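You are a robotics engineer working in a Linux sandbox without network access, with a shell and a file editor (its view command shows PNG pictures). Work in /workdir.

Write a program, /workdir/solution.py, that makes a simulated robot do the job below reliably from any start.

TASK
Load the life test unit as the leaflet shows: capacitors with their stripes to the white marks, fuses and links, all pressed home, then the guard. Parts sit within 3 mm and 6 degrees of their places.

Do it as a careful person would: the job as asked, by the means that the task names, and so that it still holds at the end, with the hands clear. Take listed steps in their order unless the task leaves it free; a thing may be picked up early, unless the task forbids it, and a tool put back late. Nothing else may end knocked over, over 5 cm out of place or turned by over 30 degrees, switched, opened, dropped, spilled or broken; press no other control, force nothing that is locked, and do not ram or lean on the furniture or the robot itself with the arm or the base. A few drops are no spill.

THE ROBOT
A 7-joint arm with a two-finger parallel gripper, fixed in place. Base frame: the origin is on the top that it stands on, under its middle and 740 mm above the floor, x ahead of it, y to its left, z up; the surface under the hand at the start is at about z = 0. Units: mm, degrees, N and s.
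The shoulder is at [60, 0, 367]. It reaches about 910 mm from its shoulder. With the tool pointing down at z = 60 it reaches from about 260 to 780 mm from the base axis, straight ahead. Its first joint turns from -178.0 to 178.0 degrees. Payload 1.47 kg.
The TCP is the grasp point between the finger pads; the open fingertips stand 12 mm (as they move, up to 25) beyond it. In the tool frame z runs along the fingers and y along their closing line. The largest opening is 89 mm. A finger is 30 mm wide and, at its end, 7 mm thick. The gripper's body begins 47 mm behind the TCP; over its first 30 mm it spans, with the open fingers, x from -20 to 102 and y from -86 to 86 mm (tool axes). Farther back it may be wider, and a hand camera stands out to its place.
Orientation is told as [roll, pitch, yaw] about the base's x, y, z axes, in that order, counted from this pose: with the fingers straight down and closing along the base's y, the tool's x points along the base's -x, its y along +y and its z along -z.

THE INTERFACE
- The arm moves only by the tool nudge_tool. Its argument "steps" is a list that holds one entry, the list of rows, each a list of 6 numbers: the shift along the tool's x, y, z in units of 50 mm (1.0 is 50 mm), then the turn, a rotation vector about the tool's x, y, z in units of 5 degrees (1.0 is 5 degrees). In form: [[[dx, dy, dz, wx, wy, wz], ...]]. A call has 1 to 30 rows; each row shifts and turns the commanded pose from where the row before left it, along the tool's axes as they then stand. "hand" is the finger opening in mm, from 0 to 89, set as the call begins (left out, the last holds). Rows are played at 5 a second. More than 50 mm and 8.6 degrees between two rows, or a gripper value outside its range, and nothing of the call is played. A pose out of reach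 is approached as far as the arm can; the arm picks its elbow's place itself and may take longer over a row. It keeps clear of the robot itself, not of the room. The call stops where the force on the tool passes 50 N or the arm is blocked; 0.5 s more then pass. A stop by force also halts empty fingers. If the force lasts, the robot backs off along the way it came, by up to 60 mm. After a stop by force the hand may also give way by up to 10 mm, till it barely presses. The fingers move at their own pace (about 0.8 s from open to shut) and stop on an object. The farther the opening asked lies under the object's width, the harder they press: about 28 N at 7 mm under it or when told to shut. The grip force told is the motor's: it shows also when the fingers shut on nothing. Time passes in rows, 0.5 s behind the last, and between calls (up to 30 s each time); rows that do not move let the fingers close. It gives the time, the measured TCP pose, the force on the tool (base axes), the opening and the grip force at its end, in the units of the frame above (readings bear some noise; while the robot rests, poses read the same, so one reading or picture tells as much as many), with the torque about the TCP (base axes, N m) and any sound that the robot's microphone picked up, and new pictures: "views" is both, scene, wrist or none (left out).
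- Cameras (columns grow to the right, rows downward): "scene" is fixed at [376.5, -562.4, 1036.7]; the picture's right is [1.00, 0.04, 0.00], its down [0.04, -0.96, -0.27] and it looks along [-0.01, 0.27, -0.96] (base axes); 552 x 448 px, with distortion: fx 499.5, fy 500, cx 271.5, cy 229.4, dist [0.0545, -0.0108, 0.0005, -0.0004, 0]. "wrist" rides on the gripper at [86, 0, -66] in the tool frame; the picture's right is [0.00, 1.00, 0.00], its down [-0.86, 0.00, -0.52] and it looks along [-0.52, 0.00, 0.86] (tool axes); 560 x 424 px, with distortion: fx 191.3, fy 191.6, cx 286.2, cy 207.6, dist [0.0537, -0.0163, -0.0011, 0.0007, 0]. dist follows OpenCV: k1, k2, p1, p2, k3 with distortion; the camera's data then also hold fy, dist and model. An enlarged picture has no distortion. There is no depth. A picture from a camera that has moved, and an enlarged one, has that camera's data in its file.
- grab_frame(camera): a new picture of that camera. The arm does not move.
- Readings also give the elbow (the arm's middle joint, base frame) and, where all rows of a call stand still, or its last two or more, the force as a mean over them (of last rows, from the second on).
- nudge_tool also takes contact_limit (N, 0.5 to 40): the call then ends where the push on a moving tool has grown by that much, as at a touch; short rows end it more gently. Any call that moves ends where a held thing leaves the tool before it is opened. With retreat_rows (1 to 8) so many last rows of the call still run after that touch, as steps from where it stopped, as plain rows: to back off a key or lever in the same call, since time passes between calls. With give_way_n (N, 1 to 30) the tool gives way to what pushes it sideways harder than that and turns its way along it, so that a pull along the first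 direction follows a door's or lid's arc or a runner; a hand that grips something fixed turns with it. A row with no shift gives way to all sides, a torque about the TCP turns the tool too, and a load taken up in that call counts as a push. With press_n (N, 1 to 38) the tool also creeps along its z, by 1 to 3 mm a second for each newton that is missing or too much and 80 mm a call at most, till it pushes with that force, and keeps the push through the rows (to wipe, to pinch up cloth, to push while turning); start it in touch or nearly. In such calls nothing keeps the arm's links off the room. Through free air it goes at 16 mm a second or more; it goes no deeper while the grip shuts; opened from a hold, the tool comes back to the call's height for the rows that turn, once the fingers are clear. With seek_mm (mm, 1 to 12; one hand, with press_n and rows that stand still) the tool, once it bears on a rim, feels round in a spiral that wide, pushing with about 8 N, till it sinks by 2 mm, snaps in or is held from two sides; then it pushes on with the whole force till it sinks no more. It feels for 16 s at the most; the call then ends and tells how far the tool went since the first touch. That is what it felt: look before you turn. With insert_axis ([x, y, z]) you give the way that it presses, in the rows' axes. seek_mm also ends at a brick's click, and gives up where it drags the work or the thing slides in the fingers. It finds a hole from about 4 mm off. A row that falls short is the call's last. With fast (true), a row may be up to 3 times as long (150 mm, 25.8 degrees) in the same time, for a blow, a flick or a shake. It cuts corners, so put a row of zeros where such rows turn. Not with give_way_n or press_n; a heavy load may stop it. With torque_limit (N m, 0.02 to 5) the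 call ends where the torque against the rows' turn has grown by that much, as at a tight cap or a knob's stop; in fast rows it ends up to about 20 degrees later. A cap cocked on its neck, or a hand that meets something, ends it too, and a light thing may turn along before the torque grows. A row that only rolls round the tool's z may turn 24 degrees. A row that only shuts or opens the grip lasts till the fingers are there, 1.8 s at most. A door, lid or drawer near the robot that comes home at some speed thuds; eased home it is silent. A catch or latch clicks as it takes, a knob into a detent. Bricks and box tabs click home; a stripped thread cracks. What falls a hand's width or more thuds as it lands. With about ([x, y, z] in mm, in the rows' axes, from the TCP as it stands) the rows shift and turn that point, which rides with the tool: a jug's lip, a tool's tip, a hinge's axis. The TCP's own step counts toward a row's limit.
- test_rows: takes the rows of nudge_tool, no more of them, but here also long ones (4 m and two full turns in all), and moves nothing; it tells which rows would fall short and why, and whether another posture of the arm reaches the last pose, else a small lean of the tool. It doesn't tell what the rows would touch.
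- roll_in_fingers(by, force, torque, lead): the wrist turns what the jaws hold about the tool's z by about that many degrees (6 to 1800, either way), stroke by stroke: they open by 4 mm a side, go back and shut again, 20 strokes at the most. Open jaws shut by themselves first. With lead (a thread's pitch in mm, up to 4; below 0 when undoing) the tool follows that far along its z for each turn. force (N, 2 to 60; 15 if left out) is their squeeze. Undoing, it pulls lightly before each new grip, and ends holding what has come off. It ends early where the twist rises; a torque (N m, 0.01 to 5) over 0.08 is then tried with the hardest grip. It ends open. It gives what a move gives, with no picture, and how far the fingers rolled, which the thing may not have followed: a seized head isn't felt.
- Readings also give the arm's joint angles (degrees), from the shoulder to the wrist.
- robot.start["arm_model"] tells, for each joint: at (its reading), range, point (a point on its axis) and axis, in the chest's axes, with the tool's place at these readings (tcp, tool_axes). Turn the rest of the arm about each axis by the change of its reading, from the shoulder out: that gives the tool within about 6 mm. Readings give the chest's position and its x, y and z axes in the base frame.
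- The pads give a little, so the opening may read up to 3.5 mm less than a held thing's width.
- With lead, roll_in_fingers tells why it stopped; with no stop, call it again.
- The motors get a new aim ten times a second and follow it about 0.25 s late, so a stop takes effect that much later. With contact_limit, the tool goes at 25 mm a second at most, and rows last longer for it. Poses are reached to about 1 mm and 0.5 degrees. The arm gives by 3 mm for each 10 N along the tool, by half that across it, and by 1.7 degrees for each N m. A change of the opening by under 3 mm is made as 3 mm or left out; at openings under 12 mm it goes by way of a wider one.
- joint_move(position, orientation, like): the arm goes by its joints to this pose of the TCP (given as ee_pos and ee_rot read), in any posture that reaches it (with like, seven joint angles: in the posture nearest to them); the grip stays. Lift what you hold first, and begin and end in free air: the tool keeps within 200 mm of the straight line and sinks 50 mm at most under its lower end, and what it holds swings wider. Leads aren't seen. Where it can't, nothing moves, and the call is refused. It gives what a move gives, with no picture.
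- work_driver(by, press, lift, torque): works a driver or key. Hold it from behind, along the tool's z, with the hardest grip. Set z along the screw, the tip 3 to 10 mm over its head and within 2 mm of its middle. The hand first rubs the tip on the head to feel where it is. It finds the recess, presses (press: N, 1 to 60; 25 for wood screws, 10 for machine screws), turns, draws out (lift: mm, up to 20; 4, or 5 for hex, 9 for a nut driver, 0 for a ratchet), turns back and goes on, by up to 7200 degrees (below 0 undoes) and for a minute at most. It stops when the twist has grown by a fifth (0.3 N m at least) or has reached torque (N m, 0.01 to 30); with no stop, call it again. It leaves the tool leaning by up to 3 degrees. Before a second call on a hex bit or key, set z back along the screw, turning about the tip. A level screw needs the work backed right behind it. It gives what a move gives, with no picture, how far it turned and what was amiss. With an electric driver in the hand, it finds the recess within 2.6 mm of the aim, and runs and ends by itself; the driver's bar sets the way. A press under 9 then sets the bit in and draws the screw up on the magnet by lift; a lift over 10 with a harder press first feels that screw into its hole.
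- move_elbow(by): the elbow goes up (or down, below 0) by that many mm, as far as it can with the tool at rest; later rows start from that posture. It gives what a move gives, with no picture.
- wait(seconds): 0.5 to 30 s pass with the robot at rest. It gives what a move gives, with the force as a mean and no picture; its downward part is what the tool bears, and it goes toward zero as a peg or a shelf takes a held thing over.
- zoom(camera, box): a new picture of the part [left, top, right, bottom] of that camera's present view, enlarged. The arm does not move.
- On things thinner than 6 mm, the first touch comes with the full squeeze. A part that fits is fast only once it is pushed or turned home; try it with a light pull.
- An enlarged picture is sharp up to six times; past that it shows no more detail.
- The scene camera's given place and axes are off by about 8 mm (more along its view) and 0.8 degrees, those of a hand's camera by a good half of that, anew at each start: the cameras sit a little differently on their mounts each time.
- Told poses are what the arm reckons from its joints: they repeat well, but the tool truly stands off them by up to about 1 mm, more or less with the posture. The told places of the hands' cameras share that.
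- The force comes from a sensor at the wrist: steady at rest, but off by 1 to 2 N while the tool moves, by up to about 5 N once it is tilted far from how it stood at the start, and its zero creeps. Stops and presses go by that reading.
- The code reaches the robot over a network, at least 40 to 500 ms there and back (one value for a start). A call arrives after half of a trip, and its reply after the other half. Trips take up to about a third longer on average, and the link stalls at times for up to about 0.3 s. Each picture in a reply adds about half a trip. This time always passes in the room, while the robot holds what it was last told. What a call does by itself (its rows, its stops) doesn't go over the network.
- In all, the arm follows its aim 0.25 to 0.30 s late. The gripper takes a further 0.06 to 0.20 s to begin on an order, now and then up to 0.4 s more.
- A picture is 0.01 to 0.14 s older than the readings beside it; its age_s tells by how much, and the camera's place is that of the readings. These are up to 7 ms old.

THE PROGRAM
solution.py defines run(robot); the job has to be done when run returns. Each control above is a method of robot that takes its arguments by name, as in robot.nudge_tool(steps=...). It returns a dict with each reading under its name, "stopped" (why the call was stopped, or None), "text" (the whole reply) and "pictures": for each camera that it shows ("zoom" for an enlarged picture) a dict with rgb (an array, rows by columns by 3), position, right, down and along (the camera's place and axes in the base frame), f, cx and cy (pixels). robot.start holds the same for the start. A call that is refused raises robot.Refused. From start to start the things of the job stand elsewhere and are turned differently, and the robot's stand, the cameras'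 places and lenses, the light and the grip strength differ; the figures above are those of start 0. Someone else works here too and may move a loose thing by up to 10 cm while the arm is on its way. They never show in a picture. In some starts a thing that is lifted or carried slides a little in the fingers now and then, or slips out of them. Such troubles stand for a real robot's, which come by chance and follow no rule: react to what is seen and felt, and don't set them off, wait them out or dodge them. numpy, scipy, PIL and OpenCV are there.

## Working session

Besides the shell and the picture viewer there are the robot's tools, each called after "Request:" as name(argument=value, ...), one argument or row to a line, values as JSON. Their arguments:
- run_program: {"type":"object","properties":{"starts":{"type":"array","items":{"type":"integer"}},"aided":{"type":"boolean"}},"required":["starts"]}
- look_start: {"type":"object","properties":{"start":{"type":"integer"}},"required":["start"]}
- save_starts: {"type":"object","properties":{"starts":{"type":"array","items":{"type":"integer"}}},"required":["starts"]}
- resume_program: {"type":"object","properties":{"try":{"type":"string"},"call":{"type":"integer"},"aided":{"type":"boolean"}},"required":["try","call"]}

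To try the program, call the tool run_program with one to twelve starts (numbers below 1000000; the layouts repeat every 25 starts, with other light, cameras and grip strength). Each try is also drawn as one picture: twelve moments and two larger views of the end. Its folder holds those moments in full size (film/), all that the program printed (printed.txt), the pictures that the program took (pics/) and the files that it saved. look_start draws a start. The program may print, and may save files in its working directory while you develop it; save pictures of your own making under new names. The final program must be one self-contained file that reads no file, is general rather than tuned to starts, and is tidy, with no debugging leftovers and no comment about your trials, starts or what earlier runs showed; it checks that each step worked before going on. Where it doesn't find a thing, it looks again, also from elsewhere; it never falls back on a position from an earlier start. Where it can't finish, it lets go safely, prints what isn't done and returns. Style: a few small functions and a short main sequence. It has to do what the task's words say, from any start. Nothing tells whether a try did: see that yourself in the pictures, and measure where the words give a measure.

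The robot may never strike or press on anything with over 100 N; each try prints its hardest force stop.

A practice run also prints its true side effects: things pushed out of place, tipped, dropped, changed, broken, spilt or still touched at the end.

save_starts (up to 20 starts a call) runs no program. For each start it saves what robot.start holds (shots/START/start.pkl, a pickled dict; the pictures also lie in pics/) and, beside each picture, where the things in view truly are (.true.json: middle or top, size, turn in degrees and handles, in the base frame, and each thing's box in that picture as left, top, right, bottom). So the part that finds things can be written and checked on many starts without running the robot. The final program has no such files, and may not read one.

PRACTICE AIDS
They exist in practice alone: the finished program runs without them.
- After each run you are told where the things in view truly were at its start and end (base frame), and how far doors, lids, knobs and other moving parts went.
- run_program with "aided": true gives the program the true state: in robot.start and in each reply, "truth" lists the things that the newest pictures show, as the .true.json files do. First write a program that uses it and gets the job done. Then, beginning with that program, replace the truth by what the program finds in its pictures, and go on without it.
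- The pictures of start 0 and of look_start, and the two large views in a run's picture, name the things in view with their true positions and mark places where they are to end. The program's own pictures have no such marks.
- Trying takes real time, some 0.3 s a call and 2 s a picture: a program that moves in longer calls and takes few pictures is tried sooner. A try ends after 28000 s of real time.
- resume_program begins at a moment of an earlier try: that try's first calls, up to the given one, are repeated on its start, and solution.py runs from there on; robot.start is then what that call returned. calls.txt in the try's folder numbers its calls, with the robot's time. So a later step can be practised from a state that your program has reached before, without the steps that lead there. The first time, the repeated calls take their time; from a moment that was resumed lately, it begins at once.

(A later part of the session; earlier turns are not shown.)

```bash
cd /workdir; cat src/e_bench.py src/f_fit.py
```

```text
# ---------------------------------------------------------------- finding the unit, the board and the leaflet

def drawing(half, scale, shapes):
    """A template from (x, y, length, width, value) rectangles; a width of 0 makes a disc."""
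    x, y = np.meshgrid(*(np.arange(-round(h * scale), round(h * scale) + 1) / scale for h in half))
    image = np.zeros(x.shape, np.float32)
    for cx, cy, length, width, value in shapes:
        inset = (np.minimum(length / 2 - np.abs(x - cx), width / 2 - np.abs(y - cy)) if width
                 else length / 2 - np.hypot(x - cx, y - cy))
        image += (value - image) * np.clip(inset * scale + 0.5, 0, 1)
    return image


def peak(scores):
    """The best score and its place, in pixels from the middle."""
    row, column = np.unravel_index(scores.argmax(), scores.shape)
    place = np.array([column, row], float)
    if 0 < row < scores.shape[0] - 1 and 0 < column < scores.shape[1] - 1:
        for axis, (a, b, c) in enumerate([scores[row, column - 1:column + 2], scores[row - 1:row + 2, column]]):
            place[axis] += (a - c) / (2 * min(a - 2 * b + c, -1e-9))
    return scores.max(), place - (np.array(scores.shape[::-1]) - 1) / 2


def mosaic(views, images, frame, half, scale):
    """The mean of the views' images, laid out flat on the frame."""
    cover = sum(view.plan(frame, half, scale, np.ones(image.shape, np.float32)) for view, image in zip(views, images))
    return sum(view.plan(frame, half, scale, image) for view, image in zip(views, images)) / np.maximum(cover, 1)


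def search_plan(views, layers, half, scale, guess, radius, yaws):
    """Where on the bench the (material, height, shapes) layers fit best; returns a score up to 1 and the frame."""
    smooth = [blur(view.rgb, max(0.5, 0.4 * view.f / max(view.depth(guess[:3, 3]), 200) / scale)) for view in views]
    prepared = [([shade(rgb, name) for rgb in smooth], z, drawing(half, scale, shapes)) for name, z, shapes in layers]
    full = sum(np.maximum(template, 0).sum() for _, _, template in prepared)
    best = (-np.inf, guess)
    for yaw in yaws:
        frame = guess @ turn("z", yaw)
        scores = sum(cv2.matchTemplate(mosaic(views, masks, frame @ shift(z=z), np.add(half, radius), scale),
                                       template, cv2.TM_CCORR) for masks, z, template in prepared)
        score, place = peak(scores / full)
        if score > best[0]:
            best = (score, frame @ shift(*place / scale))
    return best


def search_unit(view, guess, radius, yaws=np.arange(0, 360, 6)):
    pcb = [(0, 0, 270, 240, -1), (0, 0, 228, 198, 1)] + [(s.x, s.y, 37, 18, -1) for s in SOCKETS[6:]]
    layers = [("pcb", PCB_TOP, pcb)] + [(s.kind.colour, s.z, [(s.x, s.y, 36, 17, 10)]) for s in SOCKETS[6:9]]
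    _, frame = search_plan([view], layers, (135, 120), 0.2, guess, radius, yaws)
    return search_plan([view], layers, (135, 120), 0.7, frame, 12, np.arange(-5, 5.1, 1))


def search_kit(views, guess, radius=220, yaws=np.arange(0, 360, 3)):
    outline = [(0, 0, 760, 380, -1), (0, 0, 700, 320, 1), (0, 0, 330, 320, 0.3), (243, 85, 200, 130, 0)]
    holders = [(x, y, d, 0, 6) for x, y, d in RINGS] + [(*slot, 6) for slot in SLOTS]
    layers = [("wood", BOARD_TOP, outline), ("table", 0, [(0, 0, 760, 380, 1), (0, 0, 700, 320, -1)]),
              ("white", 22, holders)]
    _, frame = search_plan(views, layers, (380, 190), 0.15, guess, radius, yaws)
    return search_plan(views, layers, (380, 190), 0.5, frame, 15, np.arange(-3, 3.1, 0.5))


Landmark = namedtuple("Landmark", "point half shapes")


def socket_landmarks(socket):
    kind, x, y, z = socket
    if kind.family == "capacitor":
        holes = [shape for dy in (-5, 5) for shape in [(0, dy, 4.4, 0, 1), (0, dy, 2.6, 0, -1)]]
        return [Landmark((x, y, z), (4, 9), holes),
                Landmark((x, y - kind.size[0] / 2 - 3.2, COLLAR_TOP), (8, 3.5), [(0, 0, 10.6, 3.2, 1)])]
    if kind.family == "fuse":
        return [Landmark((x, y, z - 1), (21, 12), [(0, 0, 36.6, 17.6, 1)])]
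    return [Landmark((x, y, z), (15, 5), [shape for dx in (-9.5, 9.5) for shape in [(dx, 0, 6.8, 0, 1), (dx, 0, 5, 0, 0)]])]


def holder_landmarks():
    return ([Landmark((x, y, RING_TOP), (11.5, 11.5), [(0, 0, d, 0, 1), (0, 0, 16, 0, 0)]) for x, y, d in RINGS]
            + [Landmark((x, y, SLOT_TOP), (16, b / 2 - 1), [(0, 0, a, b, 1), (0, 0, 26, b - 10, 0)]) for x, y, a, b in SLOTS])


def spot(view, frame, landmarks, radius, scale=5):
    """The landmarks that show within `radius` of their places, and their pixels."""
    points, pixels = [], []
    for point, half, shapes in landmarks:
        patch = frame @ shift(*point)
        if not view.shows(view.project(apply(patch, grid([-half[0], half[0]], [-half[1], half[1]], [0]))), 3).all():
            continue
        plan = view.plan(patch, np.add(half, radius), scale)
        grey = plan[..., 0] if half[0] > 20 else plan[..., 2] if half[0] > 11 else plan.mean(2)
        score, place = peak(cv2.matchTemplate(grey, blur(drawing(half, scale, shapes), 0.3 * scale), cv2.TM_CCOEFF_NORMED))
        if score > 0.62 and np.abs(place).max() < radius * scale - 1:
            points.append(point)
            pixels.append(view.project(apply(patch, [(*place / scale, 0)])[0]))
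    return np.reshape(points, (-1, 3)), np.reshape(pixels, (-1, 2))


def align(views, frame, landmarks, radii, least=4):
    """Move a frame on the bench till its landmarks fall on what the views show."""
    for radius in radii:
        found = [(view, *spot(view, frame, landmarks, radius)) for view in views]
        points = np.concatenate([p for _, p, _ in found])
        if len(points) < least:
            raise Setback("too few landmarks are in sight")
        seen = np.array([view.at_height(u, p[2]) for view, ps, us in found for p, u in zip(ps, us)])
        fit = least_squares(lambda v: np.r_[(apply(frame @ flat(*v), points) - seen)[:, :2].ravel(), 0.2 * v[2]],
                            np.zeros(3), loss="soft_l1", f_scale=0.3)
        frame = frame @ flat(*fit.x)
    if (norm(fit.fun[:-1].reshape(-1, 2)) < 1.2).sum() < least:
        raise Setback("the landmarks do not agree")
    return frame


def calibrate(views, unit):
    """From several views of the unit: the wrist camera's true seat on the hand, and the unit's frame."""
    landmarks = [mark for socket in SOCKETS for mark in socket_landmarks(socket)]
    frames = [search_unit(view, unit, 40, np.arange(-6, 7, 3))[1] for view in views]
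    state = np.zeros(12)

    def unpack(v):
        return twist(v[:6]), unit @ twist(v[6:])

    def errors(v):
        mount, frame = unpack(v)
        rows = [v * [0.08, 0.08, 0.08, 0.4, 0.4, 0.4, 0, 0, 1, 1, 1, 0]]
        for view, (points, pixels) in zip(views, found):
            view.pose = view.told @ mount
            rows.append((view.project(apply(frame, points)) - pixels).ravel())
        return np.concatenate(rows)

    for radius in (4, 2.5, 1.5):
        found = [spot(view, frame, landmarks, radius) for view, frame in zip(views, frames)]
        state = least_squares(errors, state, loss="soft_l1", f_scale=0.5).x
        misfit = np.abs(errors(state)[12:])
        frames = [unpack(state)[1]] * len(views)
    if sum(len(points) >= 6 for points, _ in found) < 3 or np.median(misfit) > 0.8:
        raise Setback("the wrist camera could not be calibrated on the unit")
    marks = apply(frames[0], [socket_landmarks(socket)[1].point for socket in SOCKETS[:6]])
    white = np.concatenate([sample(view.rgb, view.project(marks)) for view in views])
    white = white[white.min(1) > 60]
    return *unpack(state), np.median(white[:, 1:2] / white, 0)


def search_leaflet(views, kit):
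    """The leaflet stands behind the board; its pale sheet is matched in its own leaning plane."""
    width, height = LEAFLET_SIZE
    masks = [2 * shade(blur(view.rgb, 1.5), "white") - shade(view.rgb, "table") for view in views]
    rim = np.linspace(-1, 1, 15)
    edge = np.array([(width / 2 * s, 0, 0, 0, 0, 1) for s in np.r_[rim, rim]]
                    + [(width / 2 * side, 0, height * 0.3 * (1 + s), -side, 0, 0) for s in rim for side in (-1, 1)])

    def scores(states, band):
        sheets = kit @ flat(*states.T) @ turn("x", -LEAFLET_LEAN)
        inner, outer = (apply(sheets, edge[:, :3] + sign * band * edge[:, 3:]) for sign in (1, -1))
        total = 0
        for view, mask in zip(views, masks):
            a, b = view.project(inner), view.project(outer)
            total = total + ((sample(mask, a) - sample(mask, b)) * (view.shows(a) & view.shows(b))).mean(1)
        return total / len(views)

    states = grid(np.arange(-260, 261, 14), np.arange(170, 361, 7), np.arange(-24, 25, 3))
    for band, spread in ((9, 0), (6, 4), (4, 2), (3, 1)):
        states = states + RANDOM.normal(size=states.shape) * [1.5, 1, 0.3] * spread
        score = scores(states, band)
        states = np.repeat(states[np.argsort(-score)[:15]], 40, 0)
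    return score.max(), kit @ flat(*states[0])


def silhouettes(view, solids, margin=0.0):
    """An image that is 1 where these solids stand in the view."""
    image = np.zeros(view.rgb.shape[:2], np.float32)
    for solid in solids:
        corners = np.vstack([circle(1, z) for z in (-1, 1)]) if solid.round else grid(*[np.linspace(-1, 1, 7)] * 3)
        points = apply(solid.pose, corners * (solid.half + margin))
        points = points[view.depth(points) > 30]
        if len(points) > 3:
            cv2.fillConvexPoly(image, cv2.convexHull(view.project(points).round().astype(np.int32)), 1.0)
    return image


def part_mask(view, kind, kit):
    """The pixels of this kind's colour; off the board a blue one has to be bluer than the table, and not in shade."""
    smooth = blur(view.rgb, 0.8)
    mask = shade(smooth, kind.colour)
    if kind is not BLUE:
        return mask
    board, (red, blue, light) = silhouettes(view, kit_solids(kit)[:1], -2), tints(smooth)
    table = (mask > 0.4) * (1 - board)
    usual_tint, usual_light = (blur(image * table, 25) / (blur(table, 25) + 1e-3) for image in (blue - red, light))
    return np.where(board > 0, ramp(mask, 0.2, 0.6), ramp(blue - red - usual_tint, 0.08, 0.3) * ramp(light - usual_light, -60, -30))


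def spot_parts(views, kind, kit, height, others):
    """Places near the board that look like a part of this kind, best first; `others` are left out."""
    frame, half, scale = kit @ shift(0, 40, height), (520, 300), 0.5
    size = {"capacitor": kind.size[0] + 2, "guard": 26}.get(kind.family, 22)
    core, rim = drawing((40, 40), scale, [(0, 0, size, 0, 1)]), drawing((40, 40), scale, [(0, 0, 78, 0, 1), (0, 0, 56, 0, 0)])
    total = cover = best = 0
    for view in views:
        shown = 1 - silhouettes(view, others, 1.5)
        mask, seen = (view.plan(frame, half, scale, image) for image in (part_mask(view, kind, kit) * shown, shown))
        inner, outer, known, round_known = (cv2.filter2D(image, -1, kernel / kernel.sum(), borderType=cv2.BORDER_CONSTANT)
                                            for image in (mask, seen) for kernel in (core, rim))
        score = inner - outer / np.maximum(round_known, 0.3) * known
        if kind is LINK:
            gold = blur(view.plan(frame, half, scale, shade(view.rgb, "gold") * shown), 2)
            score *= 0.6 + 0.6 * ramp(cv2.dilate(gold, np.ones((21, 21))), 0.02, 0.12)
        total, cover, best = total + score, cover + known, np.maximum(best, score)
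    scores = blur((total / np.maximum(cover, 1) + best) / 2, 1)
    rows, columns = np.nonzero((scores == cv2.dilate(scores, np.ones((13, 13)))) & (scores > 0.08))
    places = apply(frame, np.c_[columns / scale - half[0], rows / scale - half[1], 0 * rows])
    scores = scores[rows, columns] * (1 - 0.6 * ramp(distance(kit_solids(kit)[0], places * [1, 1, 0]), 30, 60))
    return places[np.argsort(-scores)]


# ---------------------------------------------------------------- fitting a part's pose to pictures

# Rows of skin: point, normal times area, material. Rows of edges: point, length along it, the two normals.
Shape = namedtuple("Shape", "skin edges")
BODY, STRIPE, LID, PIN = range(4)


def edge_rows(a, b, first, second):
    count = int(norm(b - a) / 3.5) + 1
    return [np.r_[a + (b - a) * (i + 0.5) / count, (b - a) / count, first, second] for i in range(count)]


def convex_piece(corners, spacing):
    """Points spread over the hull of these corners, and the hull's edges."""
    hull = ConvexHull(corners)
    normals, (a, b, c) = hull.equations[:, :3], np.swapaxes(corners[hull.simplices], 0, 1)
    count = int(hull.area / spacing ** 2)
    face = np.searchsorted(np.cumsum(norm(np.cross(b - a, c - a)) / 2), (np.arange(count) + 0.5) * hull.area / count)
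    u, v = np.sort(np.arange(1, count + 1)[:, None] * [0.7548777, 0.5698403] % 1, 1).T[..., None]
    skin = np.c_[a[face] * u + b[face] * (v - u) + c[face] * (1 - v), normals[face] * hull.area / count]
    edges = []
    for i, (triangle, neighbours) in enumerate(zip(hull.simplices, hull.neighbors)):
        for k, j in enumerate(neighbours):
            start, end = corners[np.delete(triangle, k)]
            if i < j and normals[i] @ normals[j] < 0.9999 and norm(end - start) > 1.9:
                edges += edge_rows(start, end, normals[i], normals[j])
    return skin, np.array(edges).reshape(-1, 12)


def capacitor_markings(radius, top):
    """The borders of the stripe, of the bare lid and of the white tab on it."""
    rows = []
    for a, b in zip(circle(radius + 0.1, 1.5 - top, [-21, 21]), circle(radius + 0.1, top - 1.5, [-21, 21])):
        rows += edge_rows(a, b, a * [1, 1, 0] / radius, np.zeros(3))
    lid = circle(0.74 * radius, top + 0.1, np.arange(30, 331, 15))
    tab = np.array([(-4, 5.5 - radius), (-4, 1 - radius), (4, 1 - radius), (4, 5.5 - radius), (-4, 5.5 - radius)])
    for path in (lid, np.c_[tab, np.full(5, top + 0.4)]):
        for a, b in zip(path, path[1:]):
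            rows += edge_rows(a, b, UP, np.zeros(3))
    return np.array(rows)


@cache
def shape_of(kind):
    half, bevel, signs = np.array(kind.size) / 2, kind.bevel, grid([-1, 1], [-1, 1], [-1, 1])
    low, tip = -half[2], -half[2] - kind.pin_length
    if kind.family == "capacitor":
        corners = [circle(half[0] - a, side * (half[2] - b)) for a, b in ((0, bevel), (bevel, 0)) for side in (-1, 1)]
        pins = [np.vstack([circle(0.9, z, np.arange(0, 360, 60)) for z in (low, tip)]) + [0, y, 0] for y in (-5, 5)]
    else:
        spokes = grid([0, 1], [0, 1], [0, 1])[1:]
        corners = [sign * (half - bevel + bevel * spokes / norm(spokes)[:, None]) for sign in signs]
        pins = {"fuse": [grid([x - 4.1, x + 4.1], [-0.5, 0.5], [low, tip]) for x in (-8, 8)], "guard": [],
                "link": [np.vstack([circle(2, z, np.arange(0, 360, 45)) for z in (low, tip + 1)]) + [x, 0, 0]
                         for x in (-9.5, 9.5)]}[kind.family]
    pieces = [convex_piece(np.vstack(corners), np.sqrt(half[0] * half[2]) / 4)] + [convex_piece(pin, 3.2) for pin in pins]
    skin, edges = (np.vstack(rows) for rows in zip(*pieces))
    x, y, z = skin[:, :3].T
    material = np.where(z < low - 0.01, PIN, BODY)
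    if kind.family == "capacitor":
        material[(z > half[2] - 0.01) & (np.hypot(x, y) < 0.74 * half[0])] = LID
        material[(y < 5 - half[0]) & (np.abs(x) < 0.34 * half[0]) & (z > low + bevel)] = STRIPE
        edges = np.vstack([edges, capacitor_markings(half[0], half[2])])
    return Shape(np.c_[skin, material], edges)


def unhidden(kind, points, eyes):
    """False for those points of the pins that lie behind the body."""
    half = np.array(kind.size) / 2
    under, above = -half[2] - points[:, 2], eyes[:, 2] - points[:, 2]
    crossing = points[:, :2] + (eyes - points)[:, :2] * (under / np.maximum(above, 1e-6))[:, None]
    inside = norm(crossing) < half[0] if kind.family == "capacitor" else (np.abs(crossing) < half[:2]).all(1)
    return (under < 0.01) | ~inside


def carry(poses, points):
    """Carry each point by a pose of its own."""
    return np.einsum("nij,nj->ni", poses[:, :3, :3], points) + poses[:, :3, 3]


class Evidence:
    """What one view tells about a part of this kind: its colours and its edges."""

    def __init__(self, view, kind, place):
        self.view, self.kind, self.shape = copy(view), kind, shape_of(kind)
        self.scale = view.f / view.depth(place)
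        smooth = blur(view.rgb, max(0.7, 0.2 * self.scale))
        red, blue, light = tints(smooth)
        self.body, white = shade(smooth, kind.colour), shade(smooth, "white")
        pin = shade(smooth, "gold" if kind is LINK else "metal")
        self.materials = np.dstack([2 * self.body - 1, 1.5 * white - self.body - 0.5, 0.3 - 1.3 * self.body,
                                    1.5 * pin - self.body - 0.3])
        if kind.family == "fuse":
            self.materials[..., BODY] = np.maximum(self.materials[..., BODY], ramp(light, 235, 248) - 1.05)
        self.tones = np.dstack([red, blue, 0.6 * np.log(light + 8)])
        dx, dy = (cv2.Sobel(self.tones, -1, *order, scale=self.scale / 8) for order in ((1, 0), (0, 1)))
        xx, xy, yy = (dx * dx).sum(2), (dx * dy).sum(2), (dy * dy).sum(2)
        grain = np.dstack([xx - yy, 2 * xy]) / (xx + yy + 0.02)[..., None]
        self.grains = {width: blur(grain, width * self.scale) * np.hypot(1, 1.6 * width) for width in (1.2, 0.4)}

    def outline(self, poses):
        """The edges that show for each pose: its index, the points, their pixels and the edges' run in pixels."""
        edges, eyes = self.shape.edges, apply(inverse(poses), [self.view.pose[:3, 3]])[:, 0]
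        first, second = (eyes @ n.T > (edges[:, :3] * n).sum(1) for n in (edges[:, 6:9], edges[:, 9:]))
        which, row = np.nonzero(first != second)
        keep = unhidden(self.kind, edges[row, :3], eyes[which])
        which, edges = which[keep], edges[row[keep]]
        pixels = self.view.project(carry(poses[which], edges[:, :3]))
        return which, edges[:, :3], pixels, self.view.project(carry(poses[which], edges[:, :3] + edges[:, 3:6])) - pixels

    def score(self, poses, width):
        skin, eyes = self.shape.skin, apply(inverse(poses), [self.view.pose[:3, 3]])[:, 0]
        areas = (eyes @ skin[:, 3:6].T - (skin[:, :3] * skin[:, 3:6]).sum(1)) / norm(eyes)[:, None]
        which, row = np.nonzero(areas > 0)
        values = sample(self.materials, self.view.project(carry(poses[which], skin[row, :3])))
        values = values[np.arange(len(row)), skin[row, 6].astype(int)] * unhidden(self.kind, skin[row, :3], eyes[which])
        facing = areas[which, row] / norm(skin[:, 3:6])[row]
        region = np.bincount(which, values * areas[which, row] * np.where(values < 0, ramp(facing, 0, 0.45), 1), len(poses))
        which, _, pixels, run = self.outline(poses)
        double = np.c_[run[:, 1] ** 2 - run[:, 0] ** 2, -2 * run[:, 0] * run[:, 1]] / (norm(run) + 1e-6)[:, None]
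        along = (sample(self.grains[width], pixels) * double).sum(1) / self.scale
        return region + 4 * np.bincount(which, along - 0.25 * norm(run) / self.scale, len(poses))

    def misses(self, T, reach):
        """For each edge point its place, image normal, the way (mm) to the edge found within reach, and weights."""
        _, points, pixels, run = self.outline(T[None])
        normals = run[:, ::-1] * [1, -1] / (norm(run) + 1e-6)[:, None]
        steps = np.arange(-reach - 0.2, reach + 0.21, 0.1)
        lines = pixels[:, None] + normals[:, None] * steps[:, None] * self.scale
        tones = sum(sample(self.tones, lines + run[:, None] * s) for s in (-0.25, 0, 0.25)) / 3
        slope = norm(tones[:, 4:] - tones[:, :-4]) / 0.4
        crest = np.c_[np.zeros(len(slope), bool), (slope[:, 1:-1] >= slope[:, :-2]) & (slope[:, 1:-1] > slope[:, 2:])]
        best = (np.sqrt(slope[:, :-1]) * crest * np.exp(-0.5 * (steps[2:-3] / reach) ** 2)).argmax(1)
        a, b, c = (slope[np.arange(len(best)), np.maximum(best + k, 0)] for k in (-1, 0, 1))
        way = steps[2 + best] + 0.05 * (a - c) / np.minimum(a - 2 * b + c, -1e-6)
        lengths = norm(run) / self.scale * self.view.shows(pixels, 3)
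        return points, normals, way, lengths, ramp(b, 0.04, 0.15) * (best > 0)


def climb(score, poses, spreads, width, brood=14):
    """Improve each pose by random steps of shrinking size; returns the poses and scores, best first."""
    for spread in spreads:
        steps = RANDOM.normal(size=(len(poses), brood, 6)) * spread * np.array([1, 1, 1, 4, 4, 4])
        steps[:, 0] = 0
        steps[:, 1::2] *= 0.4
        young = poses[:, None] @ twist(steps)
        scores = score(young.reshape(-1, 4, 4), width).reshape(len(poses), brood)
        poses = young[np.arange(len(poses)), scores.argmax(1)]
    return poses[np.argsort(-scores.max(1))], np.sort(scores.max(1))[::-1]


def likenesses(kind):
    """The turns that leave a part's body looking nearly the same."""
    if kind.family == "capacitor":
        return (turn("y", [0, 180])[:, None] @ turn("z", np.arange(0, 360, 15))).reshape(-1, 4, 4)
    return turn("y", [0, 90, 180, 270])


def polish(evidences, T, prior=None):
    """Draw the pose onto the edges; also tells for each view the share of the outline that has an edge under it.

    Views may slide a little against each other, as the arm's told poses are not exact.
    `prior` maps poses to further residuals, each scaled so that 1 counts like an edge point 1 mm off.
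    """
    probes, count = twist(np.vstack([np.zeros(6), 0.01 * np.eye(6)])), len(evidences)
    slides = np.zeros(2 * count)
    for reach in (1.8, 1.6, 1.2, 0.8, 0.8, 0.6, 0.6):
        rows, support = [], []
        for evidence, own in zip(evidences, np.eye(count)):
            points, normals, way, lengths, strength = evidence.misses(T, reach)
            moved = (evidence.view.project(apply(T @ probes, points)) * normals).sum(2) / evidence.scale
            weights = np.sqrt(lengths / 3 * strength / (1 + (way / reach * 3) ** 2))
            rows.append(np.c_[100 * (moved[1:] - moved[0]).T, np.kron(own, normals), way] * weights[:, None])
            support.append((lengths * strength * (np.abs(way) < 0.4)).sum() / max(lengths.sum(), 60))
        if prior:
            extra = prior(T @ probes)
            rows.append(np.c_[100 * (extra[1:] - extra[0]).T, np.zeros((len(extra[0]), 2 * count)), -extra[0]])
        stiffness = np.r_[[0.1] * 3, [0.03] * 3, [0.8 if count > 1 else 100] * 2 * count]
        rows = np.vstack(rows + [np.c_[np.diag(stiffness), -stiffness * np.r_[np.zeros(6), slides]]])
        step = np.linalg.lstsq(rows[:, :-1], rows[:, -1], rcond=None)[0]
        T, slides = T @ twist(step[:6]), slides + step[6:]
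        for evidence, slide in zip(evidences, step[6:].reshape(-1, 2)):
            evidence.view.centre = evidence.view.centre + slide * evidence.scale
    return T, np.array(support)


Fit = namedtuple("Fit", "pose support colour margin")


def colour_share(evidence, T):
    """How much of the body that faces the camera has the part's colour."""
    skin = evidence.shape.skin
    eye = apply(inverse(T), [evidence.view.pose[:3, 3]])
    areas = np.maximum(((eye - skin[:, :3]) * skin[:, 3:6]).sum(1), 0) * (skin[:, 6] == BODY)
    return np.average(sample(evidence.body, evidence.view.project(apply(T, skin[:, :3]))), weights=areas)


def fit_part(views, kind, place, radius):
    """A part near this place, in any attitude, from two or more views; `margin` is its lead over the reversed pose."""
    evidences = [Evidence(view, kind, place) for view in views]

    def score(poses, width):
        return sum(evidence.score(poses, width) for evidence in evidences)

    offsets = grid(*[np.arange(-radius, radius + 1, 2.0)] * 2, np.arange(-20, 21, 2.0))
    mass = sum(sample(blur(e.body, 7 * e.scale), e.view.project(place + offsets)) for e in evidences)
    middle = place + offsets[(mass / len(views) - 0.15 * (norm(offsets) / radius) ** 2).argmax()]
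    poses = pose(Rotation.random(1200, RANDOM).as_matrix(), middle + 2.5 * RANDOM.normal(size=(1200, 3)))
    poses, _ = climb(score, poses[np.argsort(-score(poses, 1.2))[:30]], np.geomspace(3.5, 1.2, 9), 1.2)
    for count, width, spreads in ((8, 1.2, np.geomspace(1.5, 0.5, 7)), (4, 0.4, np.geomspace(0.8, 0.25, 7))):
        twins = poses[:count, None] @ likenesses(kind)
        scores = score(twins.reshape(-1, 4, 4), width).reshape(count, 2, -1)
        twins = twins.reshape(count, 2, -1, 4, 4)[np.arange(count)[:, None], [0, 1], scores.argmax(2)]
        poses, scores = climb(score, twins.reshape(-1, 4, 4), spreads, width)
    reverse = scores[poses[:, :3, 2] @ poses[0, :3, 2] < 0.5]
    T, support = polish(evidences, poses[0])
    return Fit(T, support, np.array([colour_share(e, T) for e in evidences]), scores[0] - reverse.max(initial=-999))


def refit(view, kind, T, prior, spread):
    """Follow a known part in one view. It is taken to be about where it was, unless another pose fits clearly better.

    `prior(poses, trust)` gives residuals that hold what one view can't tell.
    """
    evidence = Evidence(view, kind, T[:3, 3])

    def score(poses, width):
        return evidence.score(poses, width) - 25 * (prior(poses, 0.2) ** 2).sum(1)

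    stayed, (support,) = polish([evidence], T, lambda poses: prior(poses, 1))
    if support < 0.85:
        poses, _ = climb(score, np.repeat(T[None], 12, 0), np.geomspace(spread, 0.6, 10), 1.2)
        poses, _ = climb(score, poses[:4], np.geomspace(0.6, 0.2, 5), 0.4)
        moved, (better,) = polish([evidence], poses[0], lambda poses: prior(poses, 0.2))
        if better > support + 0.1:
            stayed, support = moved, better
    return Fit(stayed, support, colour_share(evidence, stayed), 0)
```

```bash
cd /workdir; cat src/g_plan.py src/h_bench.py
```

```text
# ---------------------------------------------------------------- choosing grips

Grips = namedtuple("Grips", "pose width cost")
Move = namedtuple("Move", "grip width opening way_in goal way_out postures cost")
HOVER, LEAD_IN, PECKS = 45.0, 5.5, 40


@cache
def grips_of(kind):
    """Tool poses in the part's frame, with the width held and a cost that grows as the pads' hold shrinks."""
    width, depth, height = kind.size
    if kind.family == "capacitor":
        sides = [(turn("z", a), width, (2.5, height / 2 - 1), 0) for a in range(0, 360, 15)]
    else:
        sides = ([(turn("z", a), depth, (width / 2 - 1, height / 2 - 1), 0) for a in (0, 180)]
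                 + [(turn("z", a), width, (depth / 2 - 1, height / 2 - 1), 0) for a in (90, 270)]
                 + [(shift(z=-kind.pin_length / 2) @ turn("x", a), height + kind.pin_length, (10, 1.5), 5) for a in (90, 270)])
    step = 15 if kind.family == "capacitor" else 7.5
    lean, aside, reach = grid(np.arange(0, 360, step), np.arange(-20, 21, 4), np.arange(-10, 15, step / 4)).T
    poses, widths, costs = [], [], []
    for side, held, patch, extra in sides:
        tools = turn("y", lean) @ pose(DOWN) @ shift(aside, 0, reach - fingertip(held))
        face = grid(np.linspace(-0.85, 0.85, 7) * patch[0], [0], np.linspace(-0.92, 0.92, 13) * patch[1])
        x, _, z = np.moveaxis(apply(inverse(tools), face), -1, 0)
        on = (np.abs(x) < 15) & (z < fingertip(held) - 0.5) & (z > -5)
        count = np.maximum(on.sum(1), 1)
        spread = np.sqrt(12 * sum((v * v * on).sum(1) / count - ((v * on).sum(1) / count) ** 2 for v in (x, z)) + 1e-6)
        good = (spread > 8) & (on.mean(1) > 0.17)
        if kind is GUARD:
            good &= gap_of(hand_spheres(held), side @ tools, part_solids(kind, np.eye(4))[1:]) > 2.5
        poses.append(side @ tools[good])
        widths.append(np.full(good.sum(), held))
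        costs.append((extra + 2 * (1 - on.mean(1)) ** 2 + 3 * ramp(spread, 17, 8) + np.abs(aside) / 25)[good])
    return Grips(*map(np.concatenate, (poses, widths, costs)))


def lean_of(tools):
    return np.degrees(np.arccos(np.clip(-tools[..., 2, 2], -1, 1)))


def strain(tools):
    """A rough cost of tool poses for the arm, from the lean and from where the wrist must be."""
    wrist = apply(tools, [(0, 0, -260)])[..., 0, :] - [60, 0, 367]
    return ((lean_of(tools) / 55) ** 2 + 4 * ramp(norm(wrist), 560, 760)
            + 4 * ramp(norm(wrist[..., :2]), 300, 120) + 100 * (norm(wrist) > 800))


def hand_gaps(tools, widths, slack, solids, sweep=True):
    """The gap round the hand at each pose; its body has to keep 5 mm more than the fingers."""
    gaps = np.zeros(len(tools))
    for width in np.unique(widths):
        fingers = finger_spheres(width + slack, width if sweep else None)
        gaps[widths == width] = gap_of(np.vstack([fingers, PALM + [0, 0, 0, 5]]), tools[widths == width], solids)
    return gaps


def ways_back(tools, widths, slack, solids):
    """For each pose the better way to back off, upwards between the fingers or along the tool, and its gap."""
    along, across = -tools[:, :3, 2], tools[:, :3, 1]
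    upwards = UP - across * across[:, 2:]
    ways = np.stack([upwards / norm(upwards)[:, None], along])
    gaps = np.array([np.min([hand_gaps(pose(p=way * far) @ tools, widths, slack, solids, False) - 0.05 * far
                             for far in (7, 16, 28, HOVER)], 0) for way in ways])
    best = (gaps[1] > gaps[0] + 2) & (gaps[0] < 3)
    return ways[best.astype(int), np.arange(len(tools))], gaps[best.astype(int), np.arange(len(tools))]


def levelling(kind, T):
    """The turn about a leaning capacitor's axis that brings its x axis uppermost."""
    return np.degrees(np.arctan2(T[2, 1], T[2, 0])) if kind.family == "capacitor" and abs(T[2, 2]) < 0.98 else 0


def plan_move(hand, kind, start, goals, goal_costs, most_lean, floor, solids, misses):
    """The best way found to take a part from its pose to one of the goals with one grip, or None.

    Grips like those that have missed before count as worse.
    """
    arm, joints, grips = hand.arm, hand.joints, grips_of(kind)
    grips = grips._replace(pose=turn("z", levelling(kind, start)) @ grips.pose)
    picks = start @ grips.pose
    tips = grid([-16, 16], [-12, 12], [23.5])
    usable = np.flatnonzero((lean_of(picks) < 70) & (np.abs(picks[:, 2, 1]) < 0.6) & (apply(picks, tips)[..., 2].min(1) > -4))
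    usable = usable[(-goals[:, 2, :3] @ grips.pose[usable, :3, 2].T).max(0, initial=-1) > np.cos(np.radians(most_lean + 0.5))]
    usable = usable[hand_gaps(picks[usable], grips.width[usable], 5, floor) > 0.9]
    for slack in (10, 5):
        gaps = hand_gaps(picks[usable], grips.width[usable], slack, solids)
        free = usable[gaps > 0.5]
        costs = grips.cost[free] + strain(picks[free]) + 2 * ramp(gaps[gaps > 0.5], 4, 0) + 2 * np.abs(picks[free, 2, 1])
        for miss in misses:
            far, angle = apart(miss, picks[free])
            costs += 2 * ramp(far / 15 + angle / 30, 1.5, 0)
        keep = np.argsort(costs + RANDOM.random(len(costs)))[:60000 // len(goals)]
        free, costs = free[keep], costs[keep]
        puts = goals[None] @ grips.pose[free, None]
        totals = costs[:, None] + goal_costs + strain(puts) + 100 * (lean_of(puts) > most_lean + 0.5)
        order = np.argsort((totals + RANDOM.random(totals.shape)).ravel())[:(totals < 100).sum()]
        for batch in np.array_split(order, len(order) // 400 + 1)[:12]:
            i, j = np.unravel_index(batch, totals.shape)
            gaps = hand_gaps(puts[i, j], grips.width[free[i]], 6, floor + solids)
            total = totals[i, j] + 2 * ramp(gaps, 4, 0)
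            best = np.flatnonzero(gaps > 1)[:40]
            i, j, total = free[i[best]], j[best], total[best]
            if not len(best):
                continue
            ends = [picks[i], goals[j] @ grips.pose[i]]
            (way_in, gap_in), (way_out, gap_out) = (ways_back(tools, grips.width[i], room, floor + solids)
                                                    for tools, room in zip(ends, (slack, 6)))
            postures = []
            for tools, way in zip(ends, (way_in, way_out)):
                q, cost = arm.postures(tools, floor + solids, joints)
                q, arrived = arm.solve(pose(p=way * HOVER) @ tools, q, 12)
                total = total + cost / 2 + np.where(arrived, 0, np.inf)
                postures.append(q)
            total[np.minimum(gap_in, gap_out) < 0] = np.inf
            k = total.argmin()
            if np.isfinite(total[k]):
                width = grips.width[i[k]]
                return Move(grips.pose[i[k]], width, width + slack, way_in[k], goals[j[k]], way_out[k],
                            [q[k] for q in postures], total[k] + (slack < 10))
    return None


# ---------------------------------------------------------------- what is where

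class Part:
    def __init__(self, kind, T):
        self.kind, self.pose = kind, T

    @property
    def place(self):
        return self.pose[:3, 3]


class Bench:
    """The robot's picture of the bench, and the looks that keep it true."""

    def __init__(self, hand, eye):
        self.hand, self.eye = hand, eye
        self.unit = self.kit = self.leaflet = None
        self.level = 0.0
        self.parts, self.filled, self.views, self.rejected = [], [], [], []

    def floor(self):
        return [block(self.kit, 0, 0, 4000, 4000, -200, 0)] + kit_solids(self.kit)[:1]

    def fitted_solids(self):
        return [part_solids(socket.kind, seat(self.unit, socket))[0] for socket in self.filled]

    def obstacles(self, *left_out):
        return (kit_solids(self.kit)[1:] + unit_solids(self.unit) + self.fitted_solids() + leaflet_solids(self.leaflet) + STAND
                + [solid for part in self.parts if part not in left_out for solid in part_solids(part.kind, part.pose)])

    def solids(self, *left_out):
        return self.floor() + self.obstacles(*left_out)

    def glance(self):
        """Rough places of the unit, the board and the leaflet from the scene camera."""
        view = self.eye.scene()
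        score, unit = search_unit(view, flat(*view.at_height(view.centre, 0)[:2], 0), 450)
        if score < 0.3:
            raise Setback("the unit is not in the scene picture")
        self.unit, self.kit = unit, search_kit([view], unit)[1]
        self.leaflet = search_leaflet([view], self.kit)[1] @ shift(y=-25)

    def calibrate(self):
        views, seen = [], []

        def fresh(tools):
            return -np.minimum(np.min([apart(T, tools)[1] for T in seen], 0), 75) / 25 if seen else 0

        for sights in [[sight(0, 0)]] + [[sight(28, bearing + d) for d in (-25, 0, 25)] for bearing in range(0, 360, 90)]:
            with suppress(Setback):
                views.append(self.eye.look(apply(self.unit, [(0, -10, 35)])[0], 215, sights, [240, 280], self.solids(), fresh))
                seen.append(self.hand.pose)
        self.eye.mount, self.unit, self.eye.gains = calibrate(views, self.unit)
        self.level = np.clip(self.unit[2, 3], -1.5, 1.5)

    def find_unit(self):
        """Look at the unit anew; tells how far it has shifted."""
        before = self.unit
        landmarks = [mark for socket in SOCKETS for mark in socket_landmarks(socket)[socket in self.filled:]]
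        for _ in range(3):
            view = self.eye.look(apply(self.unit, [(0, -10, 35)])[0], 240, sights_round(0, 12), [250, 300], self.solids())
            score, rough = search_unit(view, self.unit, 110, np.arange(-30, 31, 5))
            far, angle = apart(self.unit, rough)
            note("find_unit", score, far, angle)
            if far > 2 or angle > 1.2:
                self.unit = rough
            if score > 0.3 and far < 25:
                self.unit = align([view], self.unit, landmarks, (3, 1.5), 1)
                return apart(before, self.unit)[0]
        raise Setback("the unit is not where it was")

    def survey(self, leans=(0, 15, 30), aside=0):
        """Picture the whole board and the table round it."""
        self.views, self.rejected = [], []
        for x, y in [(-280, -85), (-280, 150), (0, 150), (0, -85), (280, -85), (280, 150)]:
            with suppress(Setback):
                point = apply(self.kit, [(x + aside, y, 15)])[0]
                self.views.append(self.eye.look(point, 380, sights_round(*leans), [330, 400], self.solids()))
        if len(self.views) < 3:
            raise Setback("the board can't be looked over")
        guess = flat(*self.kit[:2, 3], heading(self.kit), self.level)
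        self.kit = align(self.views, search_kit(self.views, guess, 110, np.arange(-12, 13, 3))[1], holder_landmarks(), (5, 2.5))
        self.leaflet = search_leaflet(self.views, self.kit)[1]

    def measure(self, kind, place, radius=16):
        """Look at a part from several sides till its pose is sure."""
        views, used = [], []

        def fresh(tools):
            sights = place - (tools @ self.eye.on_tool)[:, :3, 3]
            return 25 * np.maximum(sights / norm(sights)[:, None] @ np.transpose(used) - 0.72, 0).max(1) if used else 0

        while len(views) < 5:
            views.append(self.eye.look(place, 50 + 2 * radius, sights_round(0, 15, 32, 45), [190, 240], self.solids(), fresh))
            used.append((place - views[-1].pose[:3, 3]) / norm(place - views[-1].pose[:3, 3]))
            if len(views) < 2:
                continue
            fit = fit_part(views, kind, place, radius)
            lowest = apply(fit.pose, shape_of(kind).skin[:, :3])[:, 2].min()
            good = (fit.support > 0.7) & (fit.colour.max() > 0.35) & (lowest > (45 if kind is GUARD else -4.5))
            note("measure", kind, fit, views)
            if good.sum() >= 2 and kind is GUARD:
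                return flat(*fit.pose[:2, 3], heading(fit.pose), fit.pose[2, 3])
            if good.sum() >= 2 and (fit.margin > 120 or len(views) > 3):
                return fit.pose
            if not good.any() and (len(views) > 2 or fit.colour.max() < 0.2 or lowest < -7):
                break
        raise Setback(f"no {name_of(kind)} is there")

    def remeasure(self, part):
        self.parts.remove(part)
        part.pose = self.measure(part.kind, part.place)
        self.parts.append(part)

    def loose(self, kind):
        return [part for part in self.parts if part.kind is kind]

    def lacking(self, kind):
        """How many parts of this kind are neither fitted nor known."""
        wanted = 1 if kind is GUARD else sum(socket.kind is kind and socket not in self.filled for socket in SOCKETS)
        return wanted - len(self.loose(kind))

    def spots(self, kind, on_unit=False):
        """The places in the last survey that look like a part of this kind, likeliest first."""
        fixed = unit_solids(self.unit)[7:12] if on_unit else unit_solids(self.unit)[:7] + kit_solids(self.kit)[1:] * (kind is LINK)
        others = fixed + self.fitted_solids() + leaflet_solids(self.leaflet) + STAND
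        others += [part_solids(part.kind, part.pose)[0] for part in self.parts if part.kind is not kind]
        places = spot_parts(self.views, kind, self.kit, 72 if kind is GUARD else 50 if on_unit else 19, others)
        return places[distance(unit_solids(self.unit)[0], places) < 25] if on_unit else places

    def find(self, kind, on_unit=False):
        """Measure the likeliest places till no part of this kind is lacking."""
        if self.lacking(kind) <= 0:
            return
        for place in self.spots(kind, on_unit)[:self.lacking(kind) + len(self.loose(kind)) + 3]:
            taken = [part.place for part in self.parts if part.kind is not GUARD] + [p for k, p in self.rejected if k is kind]
            if self.lacking(kind) <= 0 or any(norm((place - p)[:2]) < 14 for p in taken):
                continue
            self.rejected.append((kind, place))
            with suppress(Setback):
                T = self.measure(kind, place)
                known = [part.place for part in self.parts] + [solid.pose[:3, 3] for solid in self.fitted_solids()]
                if all(norm(T[:3, 3] - p) > 8 for p in known):
                    self.parts.append(Part(kind, T))

    def take_stock(self):
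        """Look the bench over, forget the parts that have left their places and find all that are lacking."""
        for leans, aside in [((0, 15, 30), 0), ((15, 30), 70), ((30, 40), -70)]:
            self.survey(leans, aside)
            for kind in KINDS:
                places = self.spots(kind)[:12, :2] if self.loose(kind) else []
                self.parts = [part for part in self.parts if part.kind is not kind or (norm(places - part.place[:2]) < 11).any()]
            for on_unit in (False, True):
                for kind in KINDS:
                    self.find(kind, on_unit)
            note("stock", [(name_of(kind), self.lacking(kind)) for kind in KINDS if self.lacking(kind)])
            if not any(self.lacking(kind) > 0 for kind in KINDS):
                return
```

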